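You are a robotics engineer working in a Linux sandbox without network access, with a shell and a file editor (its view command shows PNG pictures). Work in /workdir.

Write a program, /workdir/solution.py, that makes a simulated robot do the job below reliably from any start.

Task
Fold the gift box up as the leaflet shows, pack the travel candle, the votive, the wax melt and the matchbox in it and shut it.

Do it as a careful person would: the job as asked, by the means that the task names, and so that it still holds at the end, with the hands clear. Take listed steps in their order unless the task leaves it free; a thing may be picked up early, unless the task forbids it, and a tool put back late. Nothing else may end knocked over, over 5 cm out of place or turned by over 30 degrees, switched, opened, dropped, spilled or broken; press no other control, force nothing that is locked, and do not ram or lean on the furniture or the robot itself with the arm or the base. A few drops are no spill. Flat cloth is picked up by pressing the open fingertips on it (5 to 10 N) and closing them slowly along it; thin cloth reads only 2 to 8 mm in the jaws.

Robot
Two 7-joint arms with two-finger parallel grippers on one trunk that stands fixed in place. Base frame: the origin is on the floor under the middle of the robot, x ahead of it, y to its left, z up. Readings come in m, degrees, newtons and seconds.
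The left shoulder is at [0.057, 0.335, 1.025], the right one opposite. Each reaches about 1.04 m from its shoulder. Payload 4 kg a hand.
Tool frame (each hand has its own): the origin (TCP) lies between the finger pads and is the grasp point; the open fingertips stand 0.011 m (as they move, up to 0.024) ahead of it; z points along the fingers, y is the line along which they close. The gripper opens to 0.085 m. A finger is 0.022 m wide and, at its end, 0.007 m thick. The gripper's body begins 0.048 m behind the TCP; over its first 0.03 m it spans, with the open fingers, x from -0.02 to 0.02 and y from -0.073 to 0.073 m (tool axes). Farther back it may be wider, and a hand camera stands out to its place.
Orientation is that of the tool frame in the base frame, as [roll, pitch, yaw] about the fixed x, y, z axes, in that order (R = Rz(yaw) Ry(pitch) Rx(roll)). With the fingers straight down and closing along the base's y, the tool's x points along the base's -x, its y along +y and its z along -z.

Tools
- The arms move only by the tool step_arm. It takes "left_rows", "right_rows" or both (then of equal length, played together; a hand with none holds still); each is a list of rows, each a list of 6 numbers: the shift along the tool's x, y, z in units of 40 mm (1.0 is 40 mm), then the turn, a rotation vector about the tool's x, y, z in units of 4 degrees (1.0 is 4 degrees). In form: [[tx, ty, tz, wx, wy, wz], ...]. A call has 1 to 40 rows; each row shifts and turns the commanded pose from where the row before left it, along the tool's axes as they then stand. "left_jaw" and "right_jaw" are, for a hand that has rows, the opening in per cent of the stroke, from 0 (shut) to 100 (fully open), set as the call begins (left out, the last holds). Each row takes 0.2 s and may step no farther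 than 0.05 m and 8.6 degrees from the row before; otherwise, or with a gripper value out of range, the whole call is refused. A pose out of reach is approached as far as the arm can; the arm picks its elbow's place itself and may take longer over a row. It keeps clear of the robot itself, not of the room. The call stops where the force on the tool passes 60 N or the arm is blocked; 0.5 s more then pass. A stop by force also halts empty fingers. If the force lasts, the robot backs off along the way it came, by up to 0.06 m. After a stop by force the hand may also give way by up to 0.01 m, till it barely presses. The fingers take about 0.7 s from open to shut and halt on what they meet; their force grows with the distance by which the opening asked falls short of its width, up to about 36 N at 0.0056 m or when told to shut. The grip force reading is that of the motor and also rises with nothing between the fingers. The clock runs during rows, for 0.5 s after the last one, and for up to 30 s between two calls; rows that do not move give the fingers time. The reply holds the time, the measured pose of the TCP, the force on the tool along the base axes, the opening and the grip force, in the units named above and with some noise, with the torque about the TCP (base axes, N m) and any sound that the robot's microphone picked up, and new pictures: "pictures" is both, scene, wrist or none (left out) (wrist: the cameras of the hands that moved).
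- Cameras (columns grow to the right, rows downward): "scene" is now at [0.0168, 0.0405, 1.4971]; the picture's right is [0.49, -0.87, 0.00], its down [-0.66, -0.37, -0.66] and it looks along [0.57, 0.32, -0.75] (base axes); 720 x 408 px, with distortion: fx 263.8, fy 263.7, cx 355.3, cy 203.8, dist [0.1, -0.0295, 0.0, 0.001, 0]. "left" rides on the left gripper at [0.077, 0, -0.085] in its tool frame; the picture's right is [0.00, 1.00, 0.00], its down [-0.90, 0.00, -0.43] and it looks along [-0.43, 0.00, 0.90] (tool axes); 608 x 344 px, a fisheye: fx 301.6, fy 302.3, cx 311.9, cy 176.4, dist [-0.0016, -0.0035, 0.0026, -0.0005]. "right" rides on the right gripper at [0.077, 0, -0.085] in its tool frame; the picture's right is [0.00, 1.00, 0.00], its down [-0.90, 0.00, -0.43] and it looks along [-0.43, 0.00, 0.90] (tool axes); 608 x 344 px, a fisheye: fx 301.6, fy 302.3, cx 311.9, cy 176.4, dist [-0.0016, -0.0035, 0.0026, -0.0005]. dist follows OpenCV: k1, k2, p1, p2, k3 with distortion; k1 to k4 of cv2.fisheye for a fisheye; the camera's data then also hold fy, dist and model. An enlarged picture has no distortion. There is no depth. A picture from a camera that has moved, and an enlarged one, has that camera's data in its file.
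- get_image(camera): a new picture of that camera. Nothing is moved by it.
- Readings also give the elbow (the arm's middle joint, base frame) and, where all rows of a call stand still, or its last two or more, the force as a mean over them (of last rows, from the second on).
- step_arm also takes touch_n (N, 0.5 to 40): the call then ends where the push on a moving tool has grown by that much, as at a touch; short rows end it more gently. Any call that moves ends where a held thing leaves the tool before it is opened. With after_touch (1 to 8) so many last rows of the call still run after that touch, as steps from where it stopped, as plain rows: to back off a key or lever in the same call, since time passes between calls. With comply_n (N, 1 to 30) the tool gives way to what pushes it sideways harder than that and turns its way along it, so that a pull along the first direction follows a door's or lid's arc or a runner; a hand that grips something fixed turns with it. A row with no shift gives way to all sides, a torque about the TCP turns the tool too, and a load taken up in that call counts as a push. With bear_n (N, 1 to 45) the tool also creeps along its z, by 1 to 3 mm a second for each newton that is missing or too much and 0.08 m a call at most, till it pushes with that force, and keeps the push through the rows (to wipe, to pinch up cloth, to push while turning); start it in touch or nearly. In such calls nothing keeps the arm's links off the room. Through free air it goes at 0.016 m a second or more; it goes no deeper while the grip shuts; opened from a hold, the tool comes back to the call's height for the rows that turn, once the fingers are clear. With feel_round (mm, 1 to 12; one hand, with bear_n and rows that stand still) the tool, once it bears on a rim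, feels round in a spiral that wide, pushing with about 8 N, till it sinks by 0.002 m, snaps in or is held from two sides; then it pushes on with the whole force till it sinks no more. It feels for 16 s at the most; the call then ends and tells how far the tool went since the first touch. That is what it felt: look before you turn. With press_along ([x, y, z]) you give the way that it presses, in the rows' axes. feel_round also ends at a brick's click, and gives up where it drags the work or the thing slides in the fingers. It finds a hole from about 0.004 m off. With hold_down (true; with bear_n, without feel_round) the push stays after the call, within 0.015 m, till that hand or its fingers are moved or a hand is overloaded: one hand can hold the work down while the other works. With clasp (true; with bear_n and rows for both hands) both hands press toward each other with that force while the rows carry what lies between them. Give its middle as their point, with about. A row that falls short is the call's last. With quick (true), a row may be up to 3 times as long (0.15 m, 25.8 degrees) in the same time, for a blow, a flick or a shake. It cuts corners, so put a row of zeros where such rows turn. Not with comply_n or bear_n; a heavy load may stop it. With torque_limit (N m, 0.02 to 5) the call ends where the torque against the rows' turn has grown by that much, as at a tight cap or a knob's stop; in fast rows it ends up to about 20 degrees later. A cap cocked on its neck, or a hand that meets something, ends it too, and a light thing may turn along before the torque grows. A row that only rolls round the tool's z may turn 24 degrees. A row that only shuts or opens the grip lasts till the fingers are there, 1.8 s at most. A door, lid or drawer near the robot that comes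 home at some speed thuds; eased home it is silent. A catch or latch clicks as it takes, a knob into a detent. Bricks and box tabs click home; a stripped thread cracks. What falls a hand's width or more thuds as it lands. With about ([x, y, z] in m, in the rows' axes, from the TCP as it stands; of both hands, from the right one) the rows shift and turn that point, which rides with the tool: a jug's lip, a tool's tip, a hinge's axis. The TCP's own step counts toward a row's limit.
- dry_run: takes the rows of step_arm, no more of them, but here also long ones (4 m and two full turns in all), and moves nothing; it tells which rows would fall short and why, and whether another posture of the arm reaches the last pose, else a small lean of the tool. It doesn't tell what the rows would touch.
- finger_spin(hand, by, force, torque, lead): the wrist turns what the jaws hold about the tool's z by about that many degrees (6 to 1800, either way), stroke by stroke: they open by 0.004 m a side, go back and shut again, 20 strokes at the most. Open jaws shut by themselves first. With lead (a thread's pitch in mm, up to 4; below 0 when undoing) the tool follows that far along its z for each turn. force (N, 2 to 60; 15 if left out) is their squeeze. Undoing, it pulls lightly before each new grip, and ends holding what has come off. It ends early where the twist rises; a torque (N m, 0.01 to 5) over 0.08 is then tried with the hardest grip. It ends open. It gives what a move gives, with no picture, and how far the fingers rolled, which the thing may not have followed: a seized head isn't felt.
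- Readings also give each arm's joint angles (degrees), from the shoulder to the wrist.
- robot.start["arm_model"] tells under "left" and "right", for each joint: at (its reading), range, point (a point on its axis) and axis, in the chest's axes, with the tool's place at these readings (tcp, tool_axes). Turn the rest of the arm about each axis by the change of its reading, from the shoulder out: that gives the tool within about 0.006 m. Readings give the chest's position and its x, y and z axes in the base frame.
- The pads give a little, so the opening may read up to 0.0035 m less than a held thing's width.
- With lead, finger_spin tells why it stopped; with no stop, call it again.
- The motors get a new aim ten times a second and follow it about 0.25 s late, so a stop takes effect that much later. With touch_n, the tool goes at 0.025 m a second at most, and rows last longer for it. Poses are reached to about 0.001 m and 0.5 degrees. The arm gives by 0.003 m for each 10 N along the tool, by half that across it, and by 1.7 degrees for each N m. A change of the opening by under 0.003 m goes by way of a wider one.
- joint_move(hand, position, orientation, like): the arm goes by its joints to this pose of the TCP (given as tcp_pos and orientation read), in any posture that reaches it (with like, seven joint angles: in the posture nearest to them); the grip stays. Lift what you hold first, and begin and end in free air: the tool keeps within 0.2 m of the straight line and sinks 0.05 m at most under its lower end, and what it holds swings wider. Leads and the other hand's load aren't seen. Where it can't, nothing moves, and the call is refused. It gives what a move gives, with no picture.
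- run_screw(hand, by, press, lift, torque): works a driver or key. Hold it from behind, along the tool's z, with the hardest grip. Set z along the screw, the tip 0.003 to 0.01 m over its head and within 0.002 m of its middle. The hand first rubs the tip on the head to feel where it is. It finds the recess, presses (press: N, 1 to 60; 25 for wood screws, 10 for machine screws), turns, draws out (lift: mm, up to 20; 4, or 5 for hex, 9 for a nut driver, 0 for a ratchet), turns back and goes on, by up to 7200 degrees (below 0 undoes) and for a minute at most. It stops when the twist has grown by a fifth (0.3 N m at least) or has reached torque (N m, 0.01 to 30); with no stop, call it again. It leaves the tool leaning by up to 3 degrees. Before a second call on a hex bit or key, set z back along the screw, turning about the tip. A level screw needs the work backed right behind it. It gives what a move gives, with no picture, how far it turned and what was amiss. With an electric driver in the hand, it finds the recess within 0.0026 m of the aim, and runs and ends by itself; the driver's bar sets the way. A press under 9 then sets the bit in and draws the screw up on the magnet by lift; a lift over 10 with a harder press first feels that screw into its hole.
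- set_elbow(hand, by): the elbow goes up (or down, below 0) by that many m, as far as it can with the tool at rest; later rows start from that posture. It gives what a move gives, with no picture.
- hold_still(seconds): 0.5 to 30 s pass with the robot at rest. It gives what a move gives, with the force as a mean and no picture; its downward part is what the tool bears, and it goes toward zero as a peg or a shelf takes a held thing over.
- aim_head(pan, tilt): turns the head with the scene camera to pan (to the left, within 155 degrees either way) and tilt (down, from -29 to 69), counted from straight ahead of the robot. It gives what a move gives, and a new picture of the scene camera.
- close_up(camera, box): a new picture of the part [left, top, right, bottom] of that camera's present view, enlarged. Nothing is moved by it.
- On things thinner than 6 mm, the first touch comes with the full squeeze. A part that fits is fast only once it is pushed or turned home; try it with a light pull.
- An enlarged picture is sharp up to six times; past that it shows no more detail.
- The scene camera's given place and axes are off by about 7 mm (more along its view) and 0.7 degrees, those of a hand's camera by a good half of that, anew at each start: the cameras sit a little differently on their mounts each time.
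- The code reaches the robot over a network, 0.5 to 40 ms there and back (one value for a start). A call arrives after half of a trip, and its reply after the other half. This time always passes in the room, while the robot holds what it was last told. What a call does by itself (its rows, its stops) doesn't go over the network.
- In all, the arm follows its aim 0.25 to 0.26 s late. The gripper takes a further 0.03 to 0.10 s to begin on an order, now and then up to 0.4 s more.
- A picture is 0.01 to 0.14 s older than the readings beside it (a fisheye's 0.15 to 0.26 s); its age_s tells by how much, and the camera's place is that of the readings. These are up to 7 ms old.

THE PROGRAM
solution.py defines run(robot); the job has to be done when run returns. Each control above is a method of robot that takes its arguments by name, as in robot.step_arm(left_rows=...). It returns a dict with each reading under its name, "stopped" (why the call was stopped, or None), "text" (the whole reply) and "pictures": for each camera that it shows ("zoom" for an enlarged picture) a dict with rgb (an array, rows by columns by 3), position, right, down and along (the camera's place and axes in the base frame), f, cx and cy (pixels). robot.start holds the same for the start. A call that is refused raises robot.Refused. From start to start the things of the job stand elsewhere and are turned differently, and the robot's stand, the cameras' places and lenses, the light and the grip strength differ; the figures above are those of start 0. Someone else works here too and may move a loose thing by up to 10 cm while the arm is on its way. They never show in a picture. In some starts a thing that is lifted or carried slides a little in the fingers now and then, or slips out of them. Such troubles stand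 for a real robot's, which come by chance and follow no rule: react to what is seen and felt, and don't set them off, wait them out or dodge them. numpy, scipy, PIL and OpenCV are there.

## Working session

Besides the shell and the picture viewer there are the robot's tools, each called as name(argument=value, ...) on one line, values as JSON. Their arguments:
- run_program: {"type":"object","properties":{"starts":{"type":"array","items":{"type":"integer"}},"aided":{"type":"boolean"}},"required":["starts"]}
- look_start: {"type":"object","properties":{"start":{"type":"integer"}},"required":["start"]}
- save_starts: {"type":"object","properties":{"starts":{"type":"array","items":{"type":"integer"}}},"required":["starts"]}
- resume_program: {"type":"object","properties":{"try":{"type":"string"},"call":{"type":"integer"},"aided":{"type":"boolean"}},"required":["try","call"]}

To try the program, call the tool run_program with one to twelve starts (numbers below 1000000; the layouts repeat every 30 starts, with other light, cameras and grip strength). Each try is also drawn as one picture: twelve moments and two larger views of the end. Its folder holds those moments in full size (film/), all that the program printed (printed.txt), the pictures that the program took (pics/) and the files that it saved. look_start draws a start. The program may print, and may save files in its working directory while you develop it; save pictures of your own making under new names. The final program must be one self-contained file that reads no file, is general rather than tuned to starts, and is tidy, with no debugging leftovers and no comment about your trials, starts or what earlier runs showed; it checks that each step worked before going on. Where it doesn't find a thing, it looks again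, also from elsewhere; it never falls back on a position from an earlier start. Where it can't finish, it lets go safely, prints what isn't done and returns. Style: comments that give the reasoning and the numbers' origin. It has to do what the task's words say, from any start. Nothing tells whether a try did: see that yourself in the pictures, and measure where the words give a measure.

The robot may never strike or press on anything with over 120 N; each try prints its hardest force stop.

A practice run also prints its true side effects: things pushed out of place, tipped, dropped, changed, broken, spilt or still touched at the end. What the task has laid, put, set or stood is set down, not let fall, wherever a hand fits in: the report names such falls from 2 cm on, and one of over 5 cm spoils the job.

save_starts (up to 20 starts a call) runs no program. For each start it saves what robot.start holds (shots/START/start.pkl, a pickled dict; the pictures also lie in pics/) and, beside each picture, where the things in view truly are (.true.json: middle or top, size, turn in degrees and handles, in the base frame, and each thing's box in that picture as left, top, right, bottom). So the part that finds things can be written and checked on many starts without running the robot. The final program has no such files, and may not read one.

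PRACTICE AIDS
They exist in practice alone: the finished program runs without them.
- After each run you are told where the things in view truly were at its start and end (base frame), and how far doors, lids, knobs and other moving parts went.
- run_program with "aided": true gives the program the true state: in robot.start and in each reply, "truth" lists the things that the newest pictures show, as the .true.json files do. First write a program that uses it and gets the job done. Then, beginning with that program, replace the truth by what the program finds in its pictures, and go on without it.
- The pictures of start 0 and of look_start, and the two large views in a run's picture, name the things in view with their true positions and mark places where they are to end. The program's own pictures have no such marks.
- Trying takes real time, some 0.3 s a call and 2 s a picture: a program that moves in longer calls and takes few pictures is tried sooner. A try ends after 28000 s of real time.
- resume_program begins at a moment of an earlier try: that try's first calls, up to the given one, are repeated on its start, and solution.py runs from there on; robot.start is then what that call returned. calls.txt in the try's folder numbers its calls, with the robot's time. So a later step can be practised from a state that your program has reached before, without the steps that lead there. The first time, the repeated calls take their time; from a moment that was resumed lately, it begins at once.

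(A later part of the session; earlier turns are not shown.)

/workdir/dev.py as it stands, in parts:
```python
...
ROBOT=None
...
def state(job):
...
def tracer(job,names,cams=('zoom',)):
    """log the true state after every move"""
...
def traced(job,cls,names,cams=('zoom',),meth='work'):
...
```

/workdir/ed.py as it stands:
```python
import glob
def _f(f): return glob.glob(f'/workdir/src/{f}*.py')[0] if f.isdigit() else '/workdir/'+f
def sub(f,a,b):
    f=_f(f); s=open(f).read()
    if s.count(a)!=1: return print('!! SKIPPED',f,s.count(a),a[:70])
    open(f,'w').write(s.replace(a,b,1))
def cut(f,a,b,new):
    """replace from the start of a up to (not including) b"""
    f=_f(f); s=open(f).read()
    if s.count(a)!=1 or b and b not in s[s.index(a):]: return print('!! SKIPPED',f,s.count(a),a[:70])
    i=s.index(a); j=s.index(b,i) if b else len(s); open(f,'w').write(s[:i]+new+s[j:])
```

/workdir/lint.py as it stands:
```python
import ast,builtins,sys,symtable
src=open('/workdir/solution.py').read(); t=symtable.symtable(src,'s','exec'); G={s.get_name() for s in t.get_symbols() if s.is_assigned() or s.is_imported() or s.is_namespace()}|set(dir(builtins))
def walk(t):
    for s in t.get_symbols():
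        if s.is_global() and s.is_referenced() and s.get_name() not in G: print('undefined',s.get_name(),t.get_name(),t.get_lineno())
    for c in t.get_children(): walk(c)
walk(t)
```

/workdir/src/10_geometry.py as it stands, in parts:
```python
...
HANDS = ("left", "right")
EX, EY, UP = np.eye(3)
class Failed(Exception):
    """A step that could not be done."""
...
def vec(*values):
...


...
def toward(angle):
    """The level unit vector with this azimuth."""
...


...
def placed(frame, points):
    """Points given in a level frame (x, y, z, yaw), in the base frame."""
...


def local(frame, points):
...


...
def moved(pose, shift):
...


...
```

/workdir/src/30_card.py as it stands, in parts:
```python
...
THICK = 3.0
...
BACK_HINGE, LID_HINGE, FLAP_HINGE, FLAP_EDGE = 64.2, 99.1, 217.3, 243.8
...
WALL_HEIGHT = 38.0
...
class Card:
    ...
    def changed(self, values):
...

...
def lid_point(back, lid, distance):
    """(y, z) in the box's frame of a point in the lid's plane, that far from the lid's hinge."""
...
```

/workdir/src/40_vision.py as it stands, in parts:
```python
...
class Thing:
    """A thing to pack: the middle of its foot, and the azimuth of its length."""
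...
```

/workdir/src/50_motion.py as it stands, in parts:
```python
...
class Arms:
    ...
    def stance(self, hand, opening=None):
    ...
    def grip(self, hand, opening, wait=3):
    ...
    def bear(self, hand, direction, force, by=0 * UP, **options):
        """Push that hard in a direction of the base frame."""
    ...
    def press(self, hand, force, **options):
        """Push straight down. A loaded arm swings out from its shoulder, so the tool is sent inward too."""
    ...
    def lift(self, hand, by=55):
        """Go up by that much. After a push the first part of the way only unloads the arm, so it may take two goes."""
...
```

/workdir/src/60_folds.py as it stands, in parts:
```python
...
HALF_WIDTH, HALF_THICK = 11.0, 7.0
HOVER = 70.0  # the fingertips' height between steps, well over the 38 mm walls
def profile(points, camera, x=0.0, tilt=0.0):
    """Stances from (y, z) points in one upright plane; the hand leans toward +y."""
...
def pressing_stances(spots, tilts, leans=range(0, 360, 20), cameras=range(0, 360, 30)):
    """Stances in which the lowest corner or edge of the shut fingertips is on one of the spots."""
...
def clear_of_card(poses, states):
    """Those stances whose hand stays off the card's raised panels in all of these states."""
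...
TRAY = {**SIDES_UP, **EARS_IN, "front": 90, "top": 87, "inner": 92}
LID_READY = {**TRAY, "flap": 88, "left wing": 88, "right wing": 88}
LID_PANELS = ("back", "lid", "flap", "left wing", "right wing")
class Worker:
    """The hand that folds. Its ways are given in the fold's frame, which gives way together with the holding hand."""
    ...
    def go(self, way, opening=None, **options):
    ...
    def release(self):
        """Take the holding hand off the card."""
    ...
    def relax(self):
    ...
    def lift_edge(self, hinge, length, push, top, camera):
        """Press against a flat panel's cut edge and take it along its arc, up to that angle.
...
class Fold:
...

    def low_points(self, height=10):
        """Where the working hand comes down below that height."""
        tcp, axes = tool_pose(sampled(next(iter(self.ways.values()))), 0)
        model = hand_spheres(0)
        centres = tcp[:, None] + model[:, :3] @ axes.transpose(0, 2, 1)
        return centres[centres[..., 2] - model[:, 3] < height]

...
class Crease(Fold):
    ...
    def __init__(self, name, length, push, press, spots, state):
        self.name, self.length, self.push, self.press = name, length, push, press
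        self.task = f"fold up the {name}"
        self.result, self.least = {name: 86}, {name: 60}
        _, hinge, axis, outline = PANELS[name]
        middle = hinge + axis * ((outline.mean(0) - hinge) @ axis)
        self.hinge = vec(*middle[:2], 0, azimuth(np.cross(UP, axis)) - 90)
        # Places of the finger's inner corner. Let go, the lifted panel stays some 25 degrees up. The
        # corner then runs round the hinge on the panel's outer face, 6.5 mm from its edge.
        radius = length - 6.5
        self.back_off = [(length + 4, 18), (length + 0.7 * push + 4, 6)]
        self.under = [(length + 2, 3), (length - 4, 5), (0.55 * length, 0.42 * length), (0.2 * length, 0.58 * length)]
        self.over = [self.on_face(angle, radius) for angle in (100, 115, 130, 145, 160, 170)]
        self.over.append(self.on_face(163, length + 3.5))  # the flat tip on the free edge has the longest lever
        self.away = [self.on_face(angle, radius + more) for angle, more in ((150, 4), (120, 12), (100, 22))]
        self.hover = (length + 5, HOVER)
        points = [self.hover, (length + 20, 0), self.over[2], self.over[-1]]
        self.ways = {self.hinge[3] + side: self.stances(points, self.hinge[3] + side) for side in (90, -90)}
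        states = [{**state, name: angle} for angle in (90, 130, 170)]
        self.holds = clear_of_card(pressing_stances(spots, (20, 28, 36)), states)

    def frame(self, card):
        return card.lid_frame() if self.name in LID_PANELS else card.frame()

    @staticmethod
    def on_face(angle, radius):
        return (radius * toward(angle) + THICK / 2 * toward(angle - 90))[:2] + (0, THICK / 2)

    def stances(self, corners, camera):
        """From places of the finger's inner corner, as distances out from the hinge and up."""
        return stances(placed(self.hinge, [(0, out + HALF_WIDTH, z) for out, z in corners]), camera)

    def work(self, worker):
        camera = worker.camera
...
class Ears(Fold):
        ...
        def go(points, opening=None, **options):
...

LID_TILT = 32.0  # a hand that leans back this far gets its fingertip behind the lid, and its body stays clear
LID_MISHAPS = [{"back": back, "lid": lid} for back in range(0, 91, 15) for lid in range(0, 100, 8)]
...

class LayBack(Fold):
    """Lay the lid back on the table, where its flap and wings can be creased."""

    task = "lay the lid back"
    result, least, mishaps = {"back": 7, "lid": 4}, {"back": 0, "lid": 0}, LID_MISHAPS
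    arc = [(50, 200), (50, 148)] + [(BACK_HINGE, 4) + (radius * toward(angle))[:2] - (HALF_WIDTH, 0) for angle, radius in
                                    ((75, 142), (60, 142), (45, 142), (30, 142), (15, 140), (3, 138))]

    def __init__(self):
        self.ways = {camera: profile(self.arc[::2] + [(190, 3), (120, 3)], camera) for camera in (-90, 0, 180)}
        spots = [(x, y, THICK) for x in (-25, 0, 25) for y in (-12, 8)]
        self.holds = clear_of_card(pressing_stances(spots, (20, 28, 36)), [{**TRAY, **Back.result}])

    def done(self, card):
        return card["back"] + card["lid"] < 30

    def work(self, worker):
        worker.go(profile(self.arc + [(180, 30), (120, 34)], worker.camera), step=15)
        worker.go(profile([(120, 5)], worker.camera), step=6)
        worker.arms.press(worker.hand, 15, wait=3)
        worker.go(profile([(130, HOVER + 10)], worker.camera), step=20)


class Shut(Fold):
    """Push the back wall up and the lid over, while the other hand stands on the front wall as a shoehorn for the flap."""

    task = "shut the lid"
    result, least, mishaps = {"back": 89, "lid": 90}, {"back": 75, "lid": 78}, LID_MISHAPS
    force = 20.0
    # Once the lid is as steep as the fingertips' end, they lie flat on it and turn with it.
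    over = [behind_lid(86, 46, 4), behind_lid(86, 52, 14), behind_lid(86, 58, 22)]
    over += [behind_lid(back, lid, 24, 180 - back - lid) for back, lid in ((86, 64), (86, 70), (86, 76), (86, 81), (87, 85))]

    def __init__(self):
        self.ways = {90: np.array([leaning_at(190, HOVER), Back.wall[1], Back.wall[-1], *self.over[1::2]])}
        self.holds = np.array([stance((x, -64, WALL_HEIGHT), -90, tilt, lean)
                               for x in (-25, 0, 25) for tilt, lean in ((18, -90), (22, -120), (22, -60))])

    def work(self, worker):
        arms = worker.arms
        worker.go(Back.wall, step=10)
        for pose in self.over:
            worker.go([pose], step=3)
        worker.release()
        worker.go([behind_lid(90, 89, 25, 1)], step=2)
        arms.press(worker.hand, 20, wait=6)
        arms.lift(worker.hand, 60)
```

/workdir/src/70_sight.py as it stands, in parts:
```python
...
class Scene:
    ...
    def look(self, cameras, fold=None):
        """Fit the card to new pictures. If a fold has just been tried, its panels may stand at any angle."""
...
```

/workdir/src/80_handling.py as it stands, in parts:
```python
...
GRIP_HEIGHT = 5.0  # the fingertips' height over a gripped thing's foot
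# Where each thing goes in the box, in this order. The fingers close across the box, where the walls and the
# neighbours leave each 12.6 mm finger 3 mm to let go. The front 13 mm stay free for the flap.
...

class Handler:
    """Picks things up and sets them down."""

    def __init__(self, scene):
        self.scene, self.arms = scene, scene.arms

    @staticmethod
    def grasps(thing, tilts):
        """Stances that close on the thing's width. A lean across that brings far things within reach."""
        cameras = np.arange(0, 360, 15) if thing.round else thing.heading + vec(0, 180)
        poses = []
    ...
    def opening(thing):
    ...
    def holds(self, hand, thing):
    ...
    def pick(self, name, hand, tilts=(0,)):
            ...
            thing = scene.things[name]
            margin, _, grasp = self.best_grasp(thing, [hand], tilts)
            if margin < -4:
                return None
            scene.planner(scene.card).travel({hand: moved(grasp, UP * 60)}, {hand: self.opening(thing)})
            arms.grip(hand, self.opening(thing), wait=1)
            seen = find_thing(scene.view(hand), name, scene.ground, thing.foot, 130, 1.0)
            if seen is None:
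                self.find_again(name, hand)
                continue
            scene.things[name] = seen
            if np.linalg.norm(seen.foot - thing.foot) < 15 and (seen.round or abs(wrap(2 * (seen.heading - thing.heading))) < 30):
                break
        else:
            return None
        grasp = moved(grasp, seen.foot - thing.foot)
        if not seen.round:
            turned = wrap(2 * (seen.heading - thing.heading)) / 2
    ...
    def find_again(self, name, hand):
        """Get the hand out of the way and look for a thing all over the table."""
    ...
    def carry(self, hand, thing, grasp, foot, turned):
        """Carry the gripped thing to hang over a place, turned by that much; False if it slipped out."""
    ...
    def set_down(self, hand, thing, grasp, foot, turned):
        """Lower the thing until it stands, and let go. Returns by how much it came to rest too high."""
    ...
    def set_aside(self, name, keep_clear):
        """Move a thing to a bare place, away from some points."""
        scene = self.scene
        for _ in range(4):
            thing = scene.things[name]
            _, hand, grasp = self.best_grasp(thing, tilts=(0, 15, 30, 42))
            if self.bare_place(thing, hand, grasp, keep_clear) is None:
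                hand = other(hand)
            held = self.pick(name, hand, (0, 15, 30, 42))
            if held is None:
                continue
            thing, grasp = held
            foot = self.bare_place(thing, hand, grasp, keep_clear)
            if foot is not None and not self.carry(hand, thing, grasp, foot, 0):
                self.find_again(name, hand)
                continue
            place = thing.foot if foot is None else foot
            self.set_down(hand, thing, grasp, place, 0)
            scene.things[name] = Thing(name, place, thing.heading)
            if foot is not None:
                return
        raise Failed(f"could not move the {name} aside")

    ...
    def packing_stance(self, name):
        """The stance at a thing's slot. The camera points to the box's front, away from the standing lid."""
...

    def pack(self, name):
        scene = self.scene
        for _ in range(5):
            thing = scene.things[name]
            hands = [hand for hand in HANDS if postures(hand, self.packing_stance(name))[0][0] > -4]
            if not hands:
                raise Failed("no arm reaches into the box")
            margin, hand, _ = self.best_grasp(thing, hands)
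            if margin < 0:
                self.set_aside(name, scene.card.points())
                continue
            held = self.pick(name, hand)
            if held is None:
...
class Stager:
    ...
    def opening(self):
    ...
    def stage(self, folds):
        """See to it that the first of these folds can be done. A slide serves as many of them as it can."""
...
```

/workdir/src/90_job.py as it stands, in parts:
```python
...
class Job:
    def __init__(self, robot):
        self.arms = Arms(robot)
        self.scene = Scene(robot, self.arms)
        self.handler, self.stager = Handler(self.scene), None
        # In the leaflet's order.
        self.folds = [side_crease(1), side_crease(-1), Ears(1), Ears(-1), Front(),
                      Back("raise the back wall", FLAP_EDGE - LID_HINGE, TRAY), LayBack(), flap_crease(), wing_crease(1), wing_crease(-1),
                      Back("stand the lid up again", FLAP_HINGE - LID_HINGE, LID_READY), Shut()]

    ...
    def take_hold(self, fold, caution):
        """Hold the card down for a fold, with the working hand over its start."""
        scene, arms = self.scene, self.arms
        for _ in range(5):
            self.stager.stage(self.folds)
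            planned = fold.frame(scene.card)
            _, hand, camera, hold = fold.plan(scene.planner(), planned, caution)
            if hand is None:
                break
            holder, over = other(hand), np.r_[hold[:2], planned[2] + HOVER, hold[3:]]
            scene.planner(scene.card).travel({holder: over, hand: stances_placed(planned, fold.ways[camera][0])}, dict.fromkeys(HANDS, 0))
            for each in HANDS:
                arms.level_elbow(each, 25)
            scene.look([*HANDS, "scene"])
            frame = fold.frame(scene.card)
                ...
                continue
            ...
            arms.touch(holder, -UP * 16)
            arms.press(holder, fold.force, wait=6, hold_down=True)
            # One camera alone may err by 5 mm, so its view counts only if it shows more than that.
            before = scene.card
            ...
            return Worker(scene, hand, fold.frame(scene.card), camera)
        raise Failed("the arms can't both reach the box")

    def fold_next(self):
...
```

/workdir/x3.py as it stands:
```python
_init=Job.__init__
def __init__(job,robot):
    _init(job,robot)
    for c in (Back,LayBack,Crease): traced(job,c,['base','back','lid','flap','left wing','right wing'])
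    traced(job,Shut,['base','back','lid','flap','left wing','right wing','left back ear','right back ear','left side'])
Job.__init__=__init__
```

```bash
cd /workdir && cat > e.py <<'EOF'
from ed import *
cut('60','LID_TILT = 32.0','class LayBack','''# A hand that leans back this far gets its fingertip behind the lid, with its knuckle just clear of it.
# It turns a knuckle to the lid: on its flat sides the lid's end would catch under the camera or the plug.
LID_TILT = 36.0
LID_MISHAPS = [{"back": back, "lid": lid} for back in range(0, 91, 15) for lid in range(0, 100, 8)]


def leaning_at(y, z, tilt=LID_TILT):
    """A stance that leans back from the box, by the place of the fingertips' front edge."""
    tip = vec(y, z) + HALF_THICK * toward(-tilt)[:2]
    return stance((0, tip[0], max(tip[1], 1.5 + HALF_THICK * np.sin(np.radians(tilt)))), 0, tilt, 90)


def behind_lid(back, lid, distance, tilt=LID_TILT):
    """The leaning stance whose front edge is on the lid's outer face, that far from its hinge."""
    return leaning_at(*lid_point(back, lid, distance) + THICK / 2 * toward(back + lid - 90)[:2], tilt)


def behind_wall(*angles):
    """Leaning stances on the back wall's outer face, 7 mm from its top."""
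    return [behind_lid(angle, 0, -7) for angle in angles]


def facing(camera, poses):
    return np.c_[np.array(poses)[:, :5], np.full(len(poses), camera)]


class Back(Fold):
    """Stand the lid up, carry the back wall up by friction on the lid's foot, and then push the wall itself.

    The lid's crease is the weaker by a third, so a push far up the lid bends only that.
    """

    result, least, mishaps = {"back": 44, "lid": 36}, {"back": 30, "lid": 0}, LID_MISHAPS
    wall = [leaning_at(125, 20), leaning_at(112, 0)] + behind_wall(22, 40, 55, 70, 84)
    away = behind_wall(70, 50) + [leaning_at(125, 20), leaning_at(170, 40), leaning_at(190, 110)]

    def __init__(self, task, length, state):
        self.task, self.length = task, length
        self.end, back = LID_HINGE + length, state.get("back", 2)
        # The fingertip stays near the lid's end until the lid is steeper than the hand, and then goes down it.
        self.rise = [leaning_at(self.end + 14, z) for z in (50, 0)] + [leaning_at(self.end - 22, 0)]
        self.rise += [behind_lid(back + 2, lid - back, length - short) for lid, short in ((17, 26), (32, 26), (47, 24), (62, 22), (77, 25))]
        self.rise += [behind_lid(back, lid - back, distance) for lid, distance in ((91, 80), (92, 22), (88, 12))]
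        self.carry = [behind_lid(*place) for place in ((back, 86 - back, 10), (17, 80, 11), (30, 76, 12), (45, 70, 12), (56, 66, 12))]
        self.rise.append(moved(self.carry[0], EY * 2))
        self.ways = {(camera, spun): np.vstack([profile([(self.end + 16, HOVER), (self.end + 16, 5)], camera),
                                                facing(spun, [*self.rise[1::2], self.wall[-1], self.away[-1]])])
                     for camera in (-90, 90) for spun in (camera + 90, camera - 90)}
        # At the very end the lid may lean on the holding hand; its crease gives at about 1 N.
        states = [{**state, "back": back, "lid": lid} for back, lid in ((2, 90), (30, 80), (50, 68), (70, 42))]
        spots = [(x, y, THICK) for x in (-25, 0, 25) for y in (-20, -6, 8)]
        self.holds = clear_of_card(pressing_stances(spots, (20, 28, 36)), states)

    def work(self, worker):
        arms, hand, card = worker.arms, worker.hand, worker.scene.card
        camera, spun = worker.camera
        inward = toward(worker.frame()[3] - 90)
        if lid_point(card["back"], card["lid"], self.length)[1] < 22:
            worker.lift_edge(vec(0, 85, 0, 0), self.end - 85, 6, 45, camera)
            worker.go(profile([(self.end - 25, 100), (self.end + 5, 65), (self.end + 25, 45)], camera), step=15)
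            worker.relax()
        worker.go(facing(spun, self.rise), step=14)
        arms.bear(hand, inward, 8, wait=5)
        felt = local(worker.frame(), arms.stance(hand)[:3]) - self.carry[0][:3]
        worker.go(facing(spun, [moved(pose, felt) for pose in self.carry[1:] + self.carry[2:3]]), step=4)
        worker.go(facing(spun, self.wall[:1]), step=8)
        worker.relax()
        worker.go(facing(spun, self.wall[1:]), step=6)
        arms.bear(hand, inward, 12, wait=4)
        worker.go(facing(spun, self.away), step=14)


''')
cut('60','''    # Once the lid is as steep as the fingertips' end''',None,'''    entry = [leaning_at(190, HOVER), leaning_at(165, 0)] + Back.wall[1:]
    # Once the lid is as steep as the fingertips' end, they lie flat on it and turn with it.
    over = [behind_lid(86, 46, 4), behind_lid(86, 52, 14), behind_lid(86, 58, 22)]
    over += [behind_lid(back, lid, 24, 180 - back - lid) for back, lid in ((86, 64), (86, 70), (86, 76), (86, 81), (87, 85))]

    def __init__(self):
        self.ways = {camera: facing(camera, [*self.entry[:3], self.entry[-1], *self.over[1::2]]) for camera in (0, 180)}
        self.holds = np.array([stance((x, -64, WALL_HEIGHT), -90, tilt, lean)
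                               for x in (-25, 0, 25) for tilt, lean in ((18, -90), (22, -120), (22, -60))])

    def work(self, worker):
        arms, camera = worker.arms, worker.camera
        worker.go(facing(camera, self.entry), step=10)
        for pose in self.over:
            worker.go(facing(camera, [pose]), step=3)
        worker.release()
        worker.go(facing(camera, [behind_lid(90, 89, 25, 1)]), step=2)
        arms.press(worker.hand, 20, wait=6)
        arms.lift(worker.hand, 60)
''')
sub('60','''LID_READY = {**TRAY, "flap": 88, "left wing": 88, "right wing": 88}''','''LID_READY = {**TRAY, "flap": 92, "left wing": 92, "right wing": 92}''')
sub('90','''FLAP_HINGE - LID_HINGE, LID_READY)''','''FLAP_HINGE - LID_HINGE, {**LID_READY, "back": 9})''')
sub('60','''    def low_points(self''','''    def held(self, card):
        """The card as it lies once it is held down."""
        return card

    def low_points(self''')
sub('60','''    @staticmethod
    def on_face''','''    def held(self, card):
        """Pressing the lid to the table tips the tray up."""
        return card.changed({"base": -card["back"] - card["lid"]}) if self.name in LID_PANELS else card

    @staticmethod
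    def on_face''')
sub('60','''self.result, self.least = {name: 86}, {name: 60}''','''self.result, self.least = {name: 92}, {name: 60}''')
sub('60','''{"back": 7, "lid": 4}, {"back": 0''','''{"back": 10, "lid": 13}, {"back": 0''')
sub('60','''card["back"] + card["lid"] < 30''','''card["back"] + card["lid"] < 36''')
cut('90','''            # One camera alone may err''','''        raise Failed("the arms can't both''','''            worker, before = Worker(scene, hand, frame, camera), scene.card
            # A last look tells whether the box was moved meanwhile. One camera alone may err by 5 mm.
            scene.card = fold.held(before)
            if attempt > 2 or scene.look([hand]) < 0.7 or np.linalg.norm(fold.frame(scene.card)[:2] - frame[:2]) < 12:
                scene.card = before
                return worker
            worker.release()
            scene.card = scene.card.changed({"base": 0})
''')
sub('90','''        for _ in range(5):
            self.stager.stage(self.folds)
            planned''','''        for attempt in range(5):
            self.stager.stage(self.folds)
            planned''')
cut('80','# Where each thing goes','\n\nclass Handler','''# Where each thing goes in the box. Found by search: things and 12.6 mm fingers stay 4.5 mm from the
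# walls, the ears and what is packed already, and the things stay clear of the flap and the wings.
SLOTS = {"travel candle": (-28.5, 28), "votive": (33, 31), "wax melt": (-26, -24), "matchbox": (35, -21)}
''')
cut('80','''            thing, grasp = held
            for _ in range(3):
                frame = scene.card.frame()''','''            self.find_again(name, hand)
        raise Failed(f"could not pack''','''            if self.put_in(hand, *held):
                return
''')
sub('80','''    def pack(self, name):''','''    def put_in(self, hand, thing, grasp):
        """Set a gripped thing into its slot; False if it slipped out on the way."""
        scene, slot = self.scene, vec(*SLOTS[thing.name], THICK)
        turned = self.packing_stance(thing.name)[5] - grasp[5] - scene.card["yaw"]
        over = None
        for _ in range(6):
            frame = scene.card.frame()
            if over is None or np.linalg.norm(frame[:2] - over[:2]) > 15:
                over = frame
                if not self.carry(hand, thing, grasp, placed(frame, slot), frame[3] + turned):
                    return False
                self.arms.grip(hand, self.arms.opening[hand], wait=1)
                scene.look([hand, "scene"])
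                continue
            if not self.holds(hand, thing):
                return False
            high = self.set_down(hand, thing, grasp, placed(frame, slot), frame[3] + turned)
            if not high:
                scene.packed[thing.name] = Thing(thing.name, placed(frame, slot), frame[3] + 90)
                return True
            # It has met a wall's top, which is higher than any of the things, or else its neighbour.
            slot[:2] += np.sign(slot[:2]) * (vec(-1.5, -3.5) if high > 27.5 else vec(1.5, 3.0))
        raise Failed(f"the {thing.name} does not go into the box")

    def pack(self, name):''')
EOF
python3 e.py; python3 lint.py; sed -n '/def pack(self/,/^def bare/p' src/80_*; ./B exp=x3.py from=062_start60:12; cat B | head -30
```

```text
    def pack(self, name):
        scene = self.scene
        for _ in range(5):
            thing = scene.things[name]
            hands = [hand for hand in HANDS if postures(hand, self.packing_stance(name))[0][0] > -4]
            if not hands:
                raise Failed("no arm reaches into the box")
            margin, hand, _ = self.best_grasp(thing, hands)
            if margin < 0:
                self.set_aside(name, scene.card.points())
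                continue
            held = self.pick(name, hand)
            if held is None:
                continue
            if self.put_in(hand, *held):
                return
            self.find_again(name, hand)
        raise Failed(f"could not pack the {name}")


def bare_places(scene, keep_clear, taken):
062_start60 call 374
#!/usr/bin/env python3
"""B [until=N] [from=RUN:STEP] [exp=file] -> builds solution.py for development"""
import sys,glob,base64
o=dict(a.split('=') for a in sys.argv[1:])
s=''.join(open(f).read().rstrip('\n')+'\n\n\n' for f in sorted(glob.glob('/workdir/src/*.py'))).rstrip('\n')+'\n'
if 'final' not in o:
    s+=open('/workdir/dev.py').read()
    if 'until' in o: s+=f"UNTIL={o['until']}\n"
    if 'exp' in o: s+=open('/workdir/'+o['exp']).read()
    if 'from' in o:
        r,k=o['from'].split(':'); f=glob.glob(f'/workdir/runs/{r}*/ck_{int(k):02d}_*.bin')[0]; n=int(o.get("call",f.split("_")[-1][:-4]))
        s+=f"RESUME=({int(k)},{n},{base64.b64encode(open(f,'rb').read())!r})\n"; print(f.split('/')[-2],'call',n)
open('/workdir/solution.py','w').write(s); compile(s,'s','exec')
```

```bash
cd /workdir && tail -n 2 runs/062_start60/calls.txt; tail -n 2 runs/062_start60/log.txt | cut -c1-60; grep -n "STEP 12" runs/062_start60/log.txt; sed -n '370,378p' runs/062_start60/calls.txt; head -3 runs/062_start60/calls.txt
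```

```text
448 657.7 s step_arm
449 658.6 s step_arm
[445 648s]   set_down matchbox [527.1 179.2 742.9] high 32.7
[445 648s] FAILED Failed('the matchbox does not go into the 
90:[374 565s] STEP 12 fold_next stand the lid up again
370 564.0 s step_arm
371 564.8 s step_arm
372 564.8 s get_image
373 564.9 s get_image
374 565.1 s close_up
375 568.0 s step_arm
376 568.0 s get_image
377 568.1 s get_image
378 568.2 s close_up
1 10.4 s step_arm
2 11.2 s step_arm
3 11.2 s get_image
```

resume_program(try="062_start60", call=374, aided=true)

```text
start 60: the program ran to its end; ended at 868 s after 272 calls; force stops 0; side effects: gift lid is still touched; picture: runs/063_start60/film.png
truly, at the start (base frame, m): gift box middle [0.604, 0.075, 0.741], turned -58.0 degrees; travel candle middle [0.481, 0.241, 0.753], turned 29.0 degrees; gift box inside top [0.606, 0.075, 0.743], turned -58.0 degrees; votive middle [0.729, -0.093, 0.754], turned 173.0 degrees; wax melt middle [0.65, 0.29, 0.749], turned 33.0 degrees; matchbox middle [0.821, 0.021, 0.748], turned 115.0 degrees; gift box right front ear middle [0.582, -0.044, 0.741], turned to 0.0 degrees (shut 90.0, open 0.0); gift box inner wall middle [0.5, 0.009, 0.741], turned to 0.0 degrees (shut 90.0, open 0.0); gift box wall top middle [0.517, 0.02, 0.741], turned to 0.0 degrees (shut 90.0, open 0.0); gift box front wall middle [0.535, 0.031, 0.741], turned to -0.0 degrees (shut 90.0, open 0.0); gift box left back ear middle [0.626, 0.193, 0.741], turned to 0.0 degrees (shut 90.0, open 0.0); gift box right side middle [0.651, -0.001, 0.741], turned to 0.0 degrees (shut 90.0, open 0.0); gift box left side middle [0.557, 0.15, 0.741], turned to 0.0 degrees (shut 90.0, open 0.0); leaflet middle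 [0.802, 0.427, 0.873], turned -47.0 degrees; gift box left lid wing middle [0.698, 0.227, 0.741], turned to 0.0 degrees (shut 90.0, open 0.0); gift box left front ear middle [0.488, 0.106, 0.741], turned to 0.0 degrees (shut 90.0, open 0.0)
truly, at the end (base frame, m): gift box middle [0.43, 0.272, 0.741], turned -151.0 degrees; travel candle middle [0.469, 0.265, 0.756], turned 30.0 degrees; gift box inside top [0.431, 0.271, 0.743], turned -151.0 degrees; votive middle [0.415, 0.231, 0.757], turned -99.0 degrees; wax melt middle [0.442, 0.31, 0.752], turned -132.0 degrees; matchbox middle [0.388, 0.276, 0.751], turned 118.0 degrees; gift box lid flap middle [0.46, 0.219, 0.892], turned to 77.6 degrees (shut 90.0, open 0.0); gift box lid middle [0.467, 0.204, 0.831], turned to 32.5 degrees (shut 90.0, open 0.0); gift box right lid wing middle [0.403, 0.183, 0.833], turned to 92.8 degrees (shut 90.0, open 0.0); gift box left lid wing middle [0.519, 0.248, 0.833], turned to 92.3 degrees (shut 90.0, open 0.0); gift box wall top middle [0.4, 0.326, 0.776], turned to 91.2 degrees (shut 90.0, open 0.0); gift box inner wall middle [0.402, 0.322, 0.759], turned to 87.6 degrees (shut 90.0, open 0.0); gift box left front ear middle [0.444, 0.35, 0.759], turned to 89.4 degrees (shut 90.0, open 0.0); gift box back wall middle [0.465, 0.209, 0.757], turned to 60.7 degrees (shut 90.0, open 0.0); gift box front wall middle [0.399, 0.329, 0.759], turned to 89.1 degrees (shut 90.0, open 0.0); gift box right back ear middle [0.414, 0.195, 0.759], turned to 90.8 degrees (shut 90.0, open 0.0)
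truly, parts that move: gift box right front ear turns from 90 (shut) to 0 (open) degrees: 0 at the start, 0 to 98.7 on the way, 89.4 at the end; gift box inner wall turns from 90 (shut) to 0 (open) degrees: 0 at the start, 0 to 108.1 on the way, 87.6 at the end; gift box wall top turns from 90 (shut) to 0 (open) degrees: 0 at the start, 0 to 97.9 on the way, 91.2 at the end; gift box front wall turns from 90 (shut) to 0 (open) degrees: -0 at the start, -0.2 to 90.8 on the way, 89.1 at the end; gift box left back ear turns from 90 (shut) to 0 (open) degrees: 0 at the start, 0 to 114.4 on the way, 93.4 at the end; gift box right side turns from 90 (shut) to 0 (open) degrees: 0 at the start, 0 to 90.8 on the way, 89.1 at the end; gift box left side turns from 90 (shut) to 0 (open) degrees: 0 at the start, 0 to 90.8 on the way, 89.1 at the end; gift box left lid wing turns from 90 (shut) to 0 (open) degrees: 0 at the start, 0 to 172 on the way, 92.3 at the end
```

```bash
cd /workdir && ./L 60 0 v | cut -d' ' -f3- | sed 's/LS=.*RBE=[0-9/]*$//' | cut -c1-170
```

```text
/workdir/runs/063_start60
STEP 12 fold_next stand the lid up again
set_elbow right
look3 preview 0.81 at [485 187 212] err [-0.8 1.2] -0.5 front=90 top=87/92 inner=92/87 back=9 lid=15 flap=92 
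look1 0.97 at [486 189 212] err [1.6 3] -0.2 front=90 top=87/92 inner=92/87 back=8/11 lid=14 flap=90 
hold 0.8s worker right cam (-90, -180 margin 16 holder [-18 -13.1 7] [8.3 26.6 62.8] [1.5 -1.2 22.3]
work:1365 L[-17.1 -14.6 6.9]F[-0 1 27] R[0.3 106.8 12.5]F[-0 1 0] w0,0 base=0 back=41 lid=40 flap=91? LW=92? RW=93? box [-0.8 1.2] -0.5
work:1366 L[-17.1 -14.6 6.9]F[-1 2 27] R[0.2 89.8 13.6]F[0 1 0] w0,0 base=0 back=53 lid=34 flap=91? LW=92? RW=93? box [-0.8 1.2] -0.5
work:1368 L[-17.1 -14.7 6.9]F[-0 1 27] R[0.3 80.9 26.9]F[-0 1 2] w0,0 base=0 back=71 lid=26 flap=91? LW=92? RW=93? box [-0.8 1.2] -0.5
work:1369 L[-17 -14.9 6.9]F[-0 1 26] R[0.1 129.6 14.4]F[0 -0 -1] w0,0 base=0 back=40 lid=28 flap=91? LW=92? RW=93 box [-0.8 1.2] -0.5
work:1371 L[-17 -14.9 6.9]F[1 1 27] R[-0.1 71.6 24.5]F[-1 2 -2] w0,0 base=0 back=87 lid=24 flap=91? LW=92? RW=93? box [-0.8 1.2] -0.5
work:1372 L[-16.5 -14.3 6.9]F[-1 1 27] R[0.5 69.2 25.4]F[2 8 2] w0,0 base=0 back=91 lid=19 flap=91? LW=92? RW=93? box [-1.4 0.3] -0.5
work:1373 L[-16.5 -14.4 6.9]F[-1 1 28] R[0 186.4 104.9]F[-0 -0 -1] w0,0 base=0 back=91? lid=25 flap=92 LW=92? RW=93? box [-1.4 0.3] -0.5
look3 0.75 at [482 184 213] err [-2.7 -1.3] -1.0 front=91 top=87/92 inner=92/87 back=46/91 lid=21/25 flap=94 
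STEP 13 pack_next pack the travel candle
set_elbow left
pick travel candle left ([579.9, 304.7, 739.9], [0.1, -3.7], [0, 0, 120] 48.1
look2 0.96 at [484 187 212] err [0.4 0] -0.4 front=88 top=87/92 inner=92/87 back=45 lid=22/25 flap=94 
set_down travel candle [523.4 178.8 742.9] high 0.0
STEP 14 pack_next pack the votive
pick votive right ([728.2, -95.3, 739.9], [1.8, 1.3], [0, 0, 30] 39.8
look2 0.94 at [486 187 212] err [1.3 -0.8] -0.0 front=88 top=87/92 inner=92/87 back=45 lid=22/25 flap=94 
set_down votive [474 143.2 742.9] high 0.0
STEP 15 pack_next pack the wax melt
pick wax melt left ([649.3, 293.2, 739.9], [2.7, -3.2], [0, 0, -75] 44.2
set_elbow left
look2 0.96 at [486 189 212] err [1.7 0.9] 0.0 front=88 top=87/91 inner=92/87 back=44 lid=23 flap=94 
set_down wax melt [495.3 222.8 742.9] high 0.0
STEP 16 pack_next pack the matchbox
pick matchbox left ([819.9, 21.8, 739.9], [-0.9, -0.8], [-12.9, 27.1, 115.6] 35.9
set_down matchbox [725 65 739.9] high 0.0
pick matchbox left ([724.7, 67.1, 739.9], [1.3, -3.1], [0 , 0 , 116.6] 36.0
look2 0.93 at [486 189 212] err [1.6 0.8] -0.3 front=89 top=87/91 inner=92/87 back=43 lid=24 flap=93 
set_down matchbox [445.2 187.6 742.9] high 22.40371954002501
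set_down matchbox [442.3 189.3 742.9] high 0.0
STEP 17 fold_next shut the lid
set_elbow right
look3 preview 0.88 at [483 186 213] err [0.9 -1] -0.2 front=86/89 top=87/91 inner=92/87 back=43 lid=24 flap=93 
look1 0.93 at [482 185 214] err [-1.1 -0.9] -1.1 front=86/89 top=87/91 inner=92/87 back=44 lid=24 flap=94 
hold 0.8s worker right cam 180 margin 14 holder [-26.1 -63.2 38] [-1.4 21.8 123.1] [0.5 -1 16.9]
work:1417 L[-26.6 -63.4 37.7]F[0 -1 20] R[-1.1 75.1 24.7]F[0 2 -0] w0,0 base=-1 back=80 lid=27 flap=92? LW=92? RW=93? LBE=94 RBE=91 LS=89 box [0.9 -1] -0.2
work:1419 L[-27.4 -63.7 37.4]F[0 -5 21] R[-1.5 71.6 36]F[1 3 -1] w0,0 base=-6 back=83 lid=27 flap=92? LW=92? RW=93? LBE=94 RBE=91 LS=89 box [1.2 -2.4] -0.2
work:1419 L[-27.1 -65.2 37.1]F[0 -7 20] R[-1.5 64.5 42.7]F[-0 4 -0] w0,0 base=-8 back=91 lid=27 flap=92? LW=92 RW=93? LBE=94 RBE=91 LS=89 box [1.2 -2.4] -0.2
work:1419 L[-27.2 -66.8 37]F[1 -9 22] R[-1.7 62.3 47.7]F[3 11 2] w0,0 base=-11 back=91 lid=27 flap=92? LW=92? RW=93? LBE=97 RBE=98 LS=89 box [1.2 -2.4] -0.2
work:1419 L[-27.1 -66.9 36.9]F[-0 -11 23] R[-1.8 62.1 49.8]F[6 16 5] w0,0 base=-12 back=92 lid=27 flap=92? LW=92 RW=93? LBE=113 RBE=113 LS=89 box [0.6 -3.2] -0.2
work:1419 L[-26.5 -67.2 37]F[-1 -11 23] R[-1.4 63.6 48.1]F[4 20 7] w0,0 base=-11 back=92 lid=27 flap=92? LW=92 RW=93? LBE=113 RBE=114 LS=89 box [-0.2 -2.7] -0.2
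work:1419 L[-27.3 -66.1 37.2]F[-1 -11 23] R[-2 65.8 47.3]F[4 21 6] w0,0 base=-10 back=92 lid=27 flap=92? LW=92 RW=93? LBE=114 RBE=114 LS=89 box [0.1 -4] -0.2
work:1419 L[-27 -65.4 37.2]F[-2 -14 23] R[-1.1 67.7 45.1]F[5 22 7] w0,0 base=-8 back=92 lid=27 flap=92? LW=92? RW=93? LBE=114 RBE=114 LS=89 box [-1 -5.7] -0.2
work:1419 L[-27.5 -64.3 37.1]F[-2 -16 24] R[-1 70 41.6]F[6 23 4] w0,0 base=-6 back=92 lid=27 flap=92? LW=92? RW=93? LBE=114 RBE=115 LS=89 box [-1.3 -7.9] -0.2
release:1051 L[-19.9 -15.5 60]F[-1 1 -0] R[-2.3 91.1 40.5]F[1 0 -1] w0,0 base=0 back=72 lid=36 flap=92 LW=92 RW=93? LBE=94 RBE=91 LS=89? box [-2.2 -51.5] -1.2
release:1051 L[-20.2 -14.4 69.4]F[-0 -0 -0] R[-1.9 92.5 40.5]F[1 -1 1] w0,0 base=0 back=72 lid=37 flap=92 LW=92 RW=93? LBE=94 RBE=91 LS=89? box [-2.2 -51.5] -1.2
work:1421 L[-20.3 -14.6 69.5]F[0 -0 1] R[-1.9 87.8 37.4]F[0 -0 1] w0,0 base=0 back=74 lid=44 flap=92 LW=92 RW=93? LBE=94 RBE=91 LS=89? box [-2.2 -51.5] -1.2
press:776 L[-21.1 -15.3 68.8]F[0 -1 -1] R[5.8 94.2 5.6]F[-1 2 3] w0,0 base=0 back=65 lid=63 flap=76 LW=92 RW=93? LBE=94 RBE=91 LS=89? box [-1.4 -52] -1.2
work:1423 L[-21.6 -12.9 69.4]F[-0 -0 0] R[8.4 92.8 60.9]F[-1 1 -0] w0,0 base=0 back=71 lid=40 flap=78 LW=92 RW=93 LBE=94? RBE=91 LS=89? box [-1.1 -53.4] -1.2
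look3 0.95 at [456 230 212] err [-0.1 -1.4] 0.3 front=88 top=87/91 inner=92/88 back=70 lid=42 flap=92/78 
set_elbow right
look3 0.60 at [457 229 212] err [0.8 -3.2] -0.1 front=85/89 top=87/91 inner=92/88 back=58/70 lid=34/26 flap=92/78 
look1 0.66 at [456 227 213] err [-0.9 -4.1] -0.9 front=85/89 top=87/91 inner=92/88 back=51/70 lid=27 flap=91/78 
hold 1.2s worker right cam 180 margin -2 holder [-25.5 -65 37.7] [-0.8 22 122.3] [-0.5 0 17.2]
work:1417 L[-26.3 -62.1 37.5]F[-1 -1 19] R[-1.6 78 24.9]F[1 2 -0] w0,0 base=0 back=76 lid=28 flap=78? LW=92? RW=93? LBE=94 RBE=91 LS=89 box [0.8 -3.2] -0.1
work:1419 L[-26.4 -63.8 37.5]F[-0 -3 20] R[-0.6 73.5 35.5]F[-1 1 -1] w0,0 base=-4 back=80 lid=27 flap=78? LW=92? RW=93? LBE=94 RBE=91 LS=89 box [0.8 -3.2] -0.1
work:1419 L[-25.5 -64.9 37.2]F[0 -4 21] R[-1.6 65.1 42.4]F[-0 3 -1] w0,0 base=-5 back=91 lid=27 flap=78? LW=92? RW=93? LBE=94 RBE=91 LS=89 box [0.8 -3.2] -1.1
work:1419 L[-26.3 -64.9 36.9]F[0 -7 20] R[-0.5 63.3 46.4]F[3 10 2] w0,0 base=-7 back=91 lid=27 flap=78? LW=92? RW=93? LBE=95 RBE=95 LS=89 box [0.3 -4] -0.1
work:1419 L[-26.7 -65.4 37.2]F[-0 -7 20] R[-1.6 61.9 47.2]F[5 13 3] w0,0 base=-7 back=92 lid=27 flap=78? LW=92? RW=93? LBE=112 RBE=112 LS=89 box [0.3 -4] -0.1
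work:1419 L[-25.6 -64.9 37.2]F[-0 -9 20] R[-0.6 63.4 45.6]F[3 14 3] w0,0 base=-7 back=92 lid=30 flap=78? LW=92? RW=93? LBE=113 RBE=113 LS=89 box [-1.1 -4.3] -0.1
work:1419 L[-26.6 -64.2 37]F[-0 -8 21] R[-1.8 65.1 43.1]F[3 16 4] w0,0 base=-5 back=92 lid=39 flap=78 LW=92? RW=93? LBE=113 RBE=113 LS=89 box [-0.2 -4.9] -0.1
work:1419 L[-26.2 -63.8 37]F[-1 -8 21] R[-1.3 65.8 42.7]F[3 16 3] w0,0 base=-5 back=92 lid=43 flap=78 LW=92 RW=93? LBE=113 RBE=113 LS=89? box [-0.8 -5.7] -0.1
work:1419 L[-26.3 -62.8 37.1]F[-1 -11 20] R[-1 67.1 40.8]F[2 16 2] w0,0 base=-4 back=92 lid=49 flap=78 LW=92 RW=93? LBE=114 RBE=114 LS=89? box [-1 -7.9] -0.1
release:1051 L[-20.8 -27.5 60]F[-0 0 0] R[-3.1 84.3 39.4]F[-0 0 0] w0,0 base=0 back=74 lid=38 flap=78 LW=92 RW=93? LBE=94 RBE=91 LS=89? box [-0.9 -39.8] -2.1
release:1051 L[-20.8 -26.7 71.3]F[0 0 1] R[-3.2 84.7 39.5]F[-0 0 -1] w0,0 base=0 back=74 lid=38 flap=78 LW=92 RW=93? LBE=94 RBE=91 LS=89? box [-0.9 -39.8] -2.1
work:1421 L[-20.6 -26.9 71]F[-0 -0 0] R[-4.6 81.4 37.2]F[-1 1 0] w0,0 base=0 back=76 lid=45 flap=78 LW=92 RW=93? LBE=94 RBE=91 LS=89? box [-0.9 -39.8] -2.1
press:776 L[-20.5 -24.9 71]F[-0 -0 -0] R[5.2 88.8 4.3]F[-0 1 2] w0,0 base=0 back=79 lid=49 flap=77 LW=92 RW=93? LBE=94 RBE=91 LS=89? box [-1.1 -42.1] -2.1
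work:1423 L[-20.9 -23.3 71.1]F[-1 -0 0] R[8.6 87.7 60.7]F[0 0 1] w0,0 base=0 back=72 lid=41 flap=77 LW=92 RW=93 LBE=94? RBE=91 LS=89? box [-0.8 -43.5] -2.1
look3 0.51 at [451 238 211] err [-0.5 -32.8] -0.8 front=85/89 top=87/91 inner=92/88 back=89/72 lid=38/41 flap=92/77 
set_elbow right
look3 0.39 at [453 234 210] err [-0.3 -36.4] 0.2 front=85/89 top=87/91 inner=92/88 back=87/51 lid=37/26 flap=92/77 
look1 0.28 at [444 250 210] err [-0.7 -18.5] -0.3 front=86/89 top=87/91 inner=92/88 back=87/51 lid=37/26 flap=92/77 
hold 1.7s worker right cam 180 margin -1 holder [-23.2 -65.6 24.6] [0.1 22 119.8] [0.6 -0.1 14.6]
work:1417 L[-22.9 -29.2 24.4]F[-1 1 20] R[1.2 110.4 27.1]F[-0 0 0] w0,0 base=0 back=51 lid=26 flap=77? LW=92? RW=93 LBE=94 RBE=91 LS=89 box [-0.3 -36.4] 0.2
work:1419 L[-22.9 -29.1 24.5]F[-1 0 21] R[1.8 106.8 36.7]F[1 1 0] w0,0 base=0 back=53 lid=26 flap=77? LW=92 RW=93 LBE=94? RBE=91? LS=89 box [-0.3 -36.4] 0.2
work:1419 L[-23 -29.2 24.4]F[0 1 20] R[2.3 99.3 43.2]F[-0 -0 0] w0,0 base=0 back=55 lid=28 flap=77? LW=92 RW=93 LBE=94? RBE=91 LS=89 box [-0.3 -36.4] 0.2
work:1419 L[-22.9 -29.2 24.4]F[0 0 20] R[1.2 91 47.2]F[1 1 -0] w0,0 base=0 back=58 lid=29 flap=77? LW=92 RW=93 LBE=94? RBE=91 LS=89 box [-0.3 -36.4] 0.2
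work:1419 L[-22.9 -29.2 24.4]F[-1 0 20] R[1.8 89.5 47]F[-0 0 -0] w0,0 base=0 back=60 lid=31 flap=77? LW=92 RW=93 LBE=94? RBE=91 LS=89 box [-0.3 -36.4] 0.2
work:1419 L[-23 -29.2 24.4]F[0 1 20] R[1.6 87.6 45.7]F[0 -1 -0] w0,0 base=0 back=63 lid=34 flap=77? LW=92? RW=93 LBE=94 RBE=91 LS=89 box [-0.3 -36.4] 0.2
work:1419 L[-23 -29.2 24.4]F[-1 0 20] R[1 87.4 44]F[-1 1 0] w0,0 base=0 back=66 lid=37 flap=77? LW=92? RW=93 LBE=94 RBE=91 LS=89 box [-0.3 -36.4] 0.2
work:1419 L[-23 -29.2 24.4]F[0 1 20] R[1.7 86.1 42.6]F[-0 -1 1] w0,0 base=0 back=68 lid=38 flap=77? LW=92? RW=93 LBE=94 RBE=91 LS=89 box [-0.3 -36.4] 0.2
work:1419 L[-23 -29.1 24.4]F[-1 2 20] R[1.7 84.8 41.2]F[-0 1 0] w0,0 base=0 back=71 lid=41 flap=77? LW=92? RW=93 LBE=94 RBE=91 LS=89 box [-0.3 -36.4] 0.2
release:1051 L[-20.9 -30.3 61.1]F[-0 1 0] R[0.6 84.8 41.1]F[-1 -0 0] w0,0 base=0 back=71 lid=41 flap=77 LW=92? RW=93 LBE=94 RBE=91 LS=89? box [-0.3 -36.4] 0.2
release:1051 L[-20.2 -30.8 71]F[0 1 -0] R[0.6 84.9 41.2]F[-1 0 -0] w0,0 base=0 back=71 lid=41 flap=77 LW=92? RW=93 LBE=94 RBE=91 LS=89? box [-0.3 -36.4] 0.2
work:1421 L[-20.2 -31.2 70.9]F[-1 0 -0] R[0.4 81.7 39.7]F[-0 1 0] w0,0 base=0 back=75 lid=45 flap=77 LW=92 RW=93? LBE=94 RBE=91 LS=89? box [-0.3 -36.4] 0.2
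press:776 L[-20.5 -29.8 70.9]F[0 -0 0] R[12 87.9 2.4]F[-0 0 1] w0,0 base=0 back=81 lid=48 flap=77 LW=92 RW=93? LBE=94 RBE=91 LS=89? box [0.1 -37.8] 0.2
work:1423 L[-21.2 -28.3 70.9]F[1 -0 -0] R[10.2 90.7 60.5]F[-0 -0 -0] w0,0 base=0 back=72 lid=40 flap=78 LW=92 RW=93 LBE=94? RBE=91 LS=89? box [1.3 -39.6] -0.8
look3 0.48 at [450 238 209] err [1.1 -34.6] -0.2 front=85/89 top=87/91 inner=92/88 back=93/71 lid=32/40 flap=91/78 
set_elbow right
look3 0.38 at [450 238 209] err [0.9 -35.1] -0.3 front=85/89 top=87/91 inner=92/88 back=90/51 lid=30/26 flap=91/78 
look1 0.40 at [442 252 211] err [0.8 -18.7] -1.6 front=85/89 top=87/91 inner=92/88 back=89/51 lid=30/26 flap=91/78 
hold 2.0s worker right cam 180 margin -4 holder [-23.3 -64.5 24.5] [0.3 22 119.3] [0.2 -1.8 15]
work:1417 L[-24 -29.6 24.4]F[1 2 19] R[-1.7 107.3 24.7]F[-0 0 0] w0,0 base=0 back=52 lid=26 flap=78? LW=92 RW=93? LBE=94 RBE=91 LS=89 box [0.9 -35.1] -0.3
work:1419 L[-24 -29.6 24.4]F[1 3 19] R[-2.3 103.1 36]F[0 1 0] w0,0 base=0 back=54 lid=26 flap=78? LW=92 RW=93 LBE=94 RBE=91? LS=89 box [0.9 -35.1] -0.3
work:1419 L[-24 -29.6 24.4]F[0 4 18] R[-1.8 94.8 42.2]F[0 -1 -0] w0,0 base=0 back=56 lid=28 flap=78? LW=92 RW=93 LBE=94? RBE=91 LS=89 box [0.9 -35.1] -0.3
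work:1419 L[-24 -29.6 24.4]F[2 3 19] R[-1.8 87.5 46]F[-0 -0 1] w0,0 base=0 back=61 lid=29 flap=78? LW=92 RW=93 LBE=94 RBE=91? LS=89 box [0.9 -35.1] -0.3
work:1419 L[-24 -29.6 24.4]F[1 2 19] R[-1.7 85.5 45.4]F[-0 0 0] w0,0 base=0 back=64 lid=29 flap=78? LW=92 RW=93? LBE=94 RBE=91 LS=89 box [0.9 -35.1] -0.3
work:1419 L[-24 -29.6 24.4]F[1 3 19] R[-2.1 84.1 44.9]F[0 1 1] w0,0 base=0 back=66 lid=32 flap=78? LW=92 RW=93? LBE=94 RBE=91 LS=89 box [0.9 -35.1] -0.3
work:1419 L[-24 -29.6 24.4]F[1 2 18] R[-1.8 83.2 43]F[0 0 0] w0,0 base=0 back=68 lid=36 flap=78? LW=92 RW=93? LBE=94 RBE=91 LS=89 box [0.9 -35.1] -0.3
work:1419 L[-24 -29.6 24.4]F[1 2 19] R[-2.3 83.8 41.9]F[0 0 -1] w0,0 base=0 back=69 lid=39 flap=78? LW=92 RW=93? LBE=94 RBE=91 LS=89 box [0.9 -35.1] -0.3
work:1419 L[-24 -29.6 24.4]F[0 2 20] R[-1.8 82.5 40.6]F[-1 1 -0] w0,0 base=0 back=72 lid=41 flap=78? LW=92 RW=93? LBE=94 RBE=91 LS=89 box [0.9 -35.1] -0.3
release:1051 L[-21.8 -30.7 62.3]F[1 -0 0] R[-0 83.1 40.3]F[-1 -0 -0] w0,0 base=0 back=72 lid=41 flap=78 LW=92 RW=93? LBE=94 RBE=91 LS=89? box [0.4 -35.9] 0.7
release:1051 L[-22 -30.9 69.3]F[-0 1 -1] R[-0 83.1 40.4]F[0 -0 -0] w0,0 base=0 back=72 lid=41 flap=78 LW=92 RW=93? LBE=94 RBE=91 LS=89? box [0.4 -35.9] 0.7
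work:1421 L[-21.9 -30.8 69.4]F[1 -0 0] R[-0.1 80.4 39]F[0 0 -0] w0,0 base=0 back=76 lid=45 flap=78 LW=92 RW=93? LBE=94 RBE=91 LS=89? box [0.4 -35.9] 0.7
press:776 L[-22.1 -28.6 69.4]F[-0 0 -0] R[8.8 88.3 2.9]F[-0 1 1] w0,0 base=0 back=81 lid=49 flap=78 LW=92 RW=93? LBE=94 RBE=91 LS=89? box [1.1 -38.7] -0.3
work:1423 L[-21.6 -27.6 69.3]F[1 1 0] R[9.1 89.2 59.8]F[-1 0 0] w0,0 base=0 back=72 lid=41 flap=78 LW=92 RW=93 LBE=94? RBE=91 LS=89? box [0.6 -39.5] -0.3
look3 0.51 at [447 243 209] err [0.4 -33.8] -0.2 front=85/89 top=87/91 inner=92/88 back=89/72 lid=38/41 flap=91/78 
FAILED Failed('the card did not stay folded' fold_next:2067 < attempt:2073 < run:2193
```

```bash
cd /workdir && cat > e.py <<'EOF'
from ed import *
cut('60','''    entry = [leaning_at(190, HOVER)''','''    def __init__(self):
        self.ways = {camera: facing(camera, [*self.entry''','''    # A push 22 mm up the lid raises the back wall first. The finger must not slide up, or it lifts the box's back.
    entry = [leaning_at(190, HOVER), leaning_at(150, 48)] + [behind_lid(*place, 22) for place in ((45, 42), (58, 36), (72, 32), (84, 32))]
    # Once the lid is as steep as the fingertips' end, they lie flat on it and turn with it.
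    over = [behind_lid(86, 44, 22), behind_lid(86, 58, 22)]
    over += [behind_lid(back, lid, 23, 180 - back - lid) for back, lid in ((86, 64), (86, 70), (86, 76), (86, 81), (87, 85))]

''')
sub('60','''        worker.go(facing(camera, self.entry), step=10)
        for pose in self.over:
''','''        for pose in self.entry[1:] + self.over:
''')
sub('60',"[*self.entry[:3], self.entry[-1], *self.over[1::2]]","[*self.entry[::2], *self.over[::2]]")
EOF
python3 e.py; cat > x2.py <<'EOF'
def EXPERIMENT(job):
    job.fold_next()
    traced(job,Shut,['base','back','lid','flap','left wing','right wing','left back ear','right back ear','left side'])
    fold=job.folds[0]; w=job.take_hold(fold,0); fold.work(w)
    t=tracer(job,['base','back','lid','flap','left wing','right wing'])
    ROBOT.hold_still(seconds=3); t('after')
    job.scene.look([*HANDS,'scene'],fold)
EOF
./B exp=x2.py from=062_start60:12
```

```text
062_start60 call 374
```

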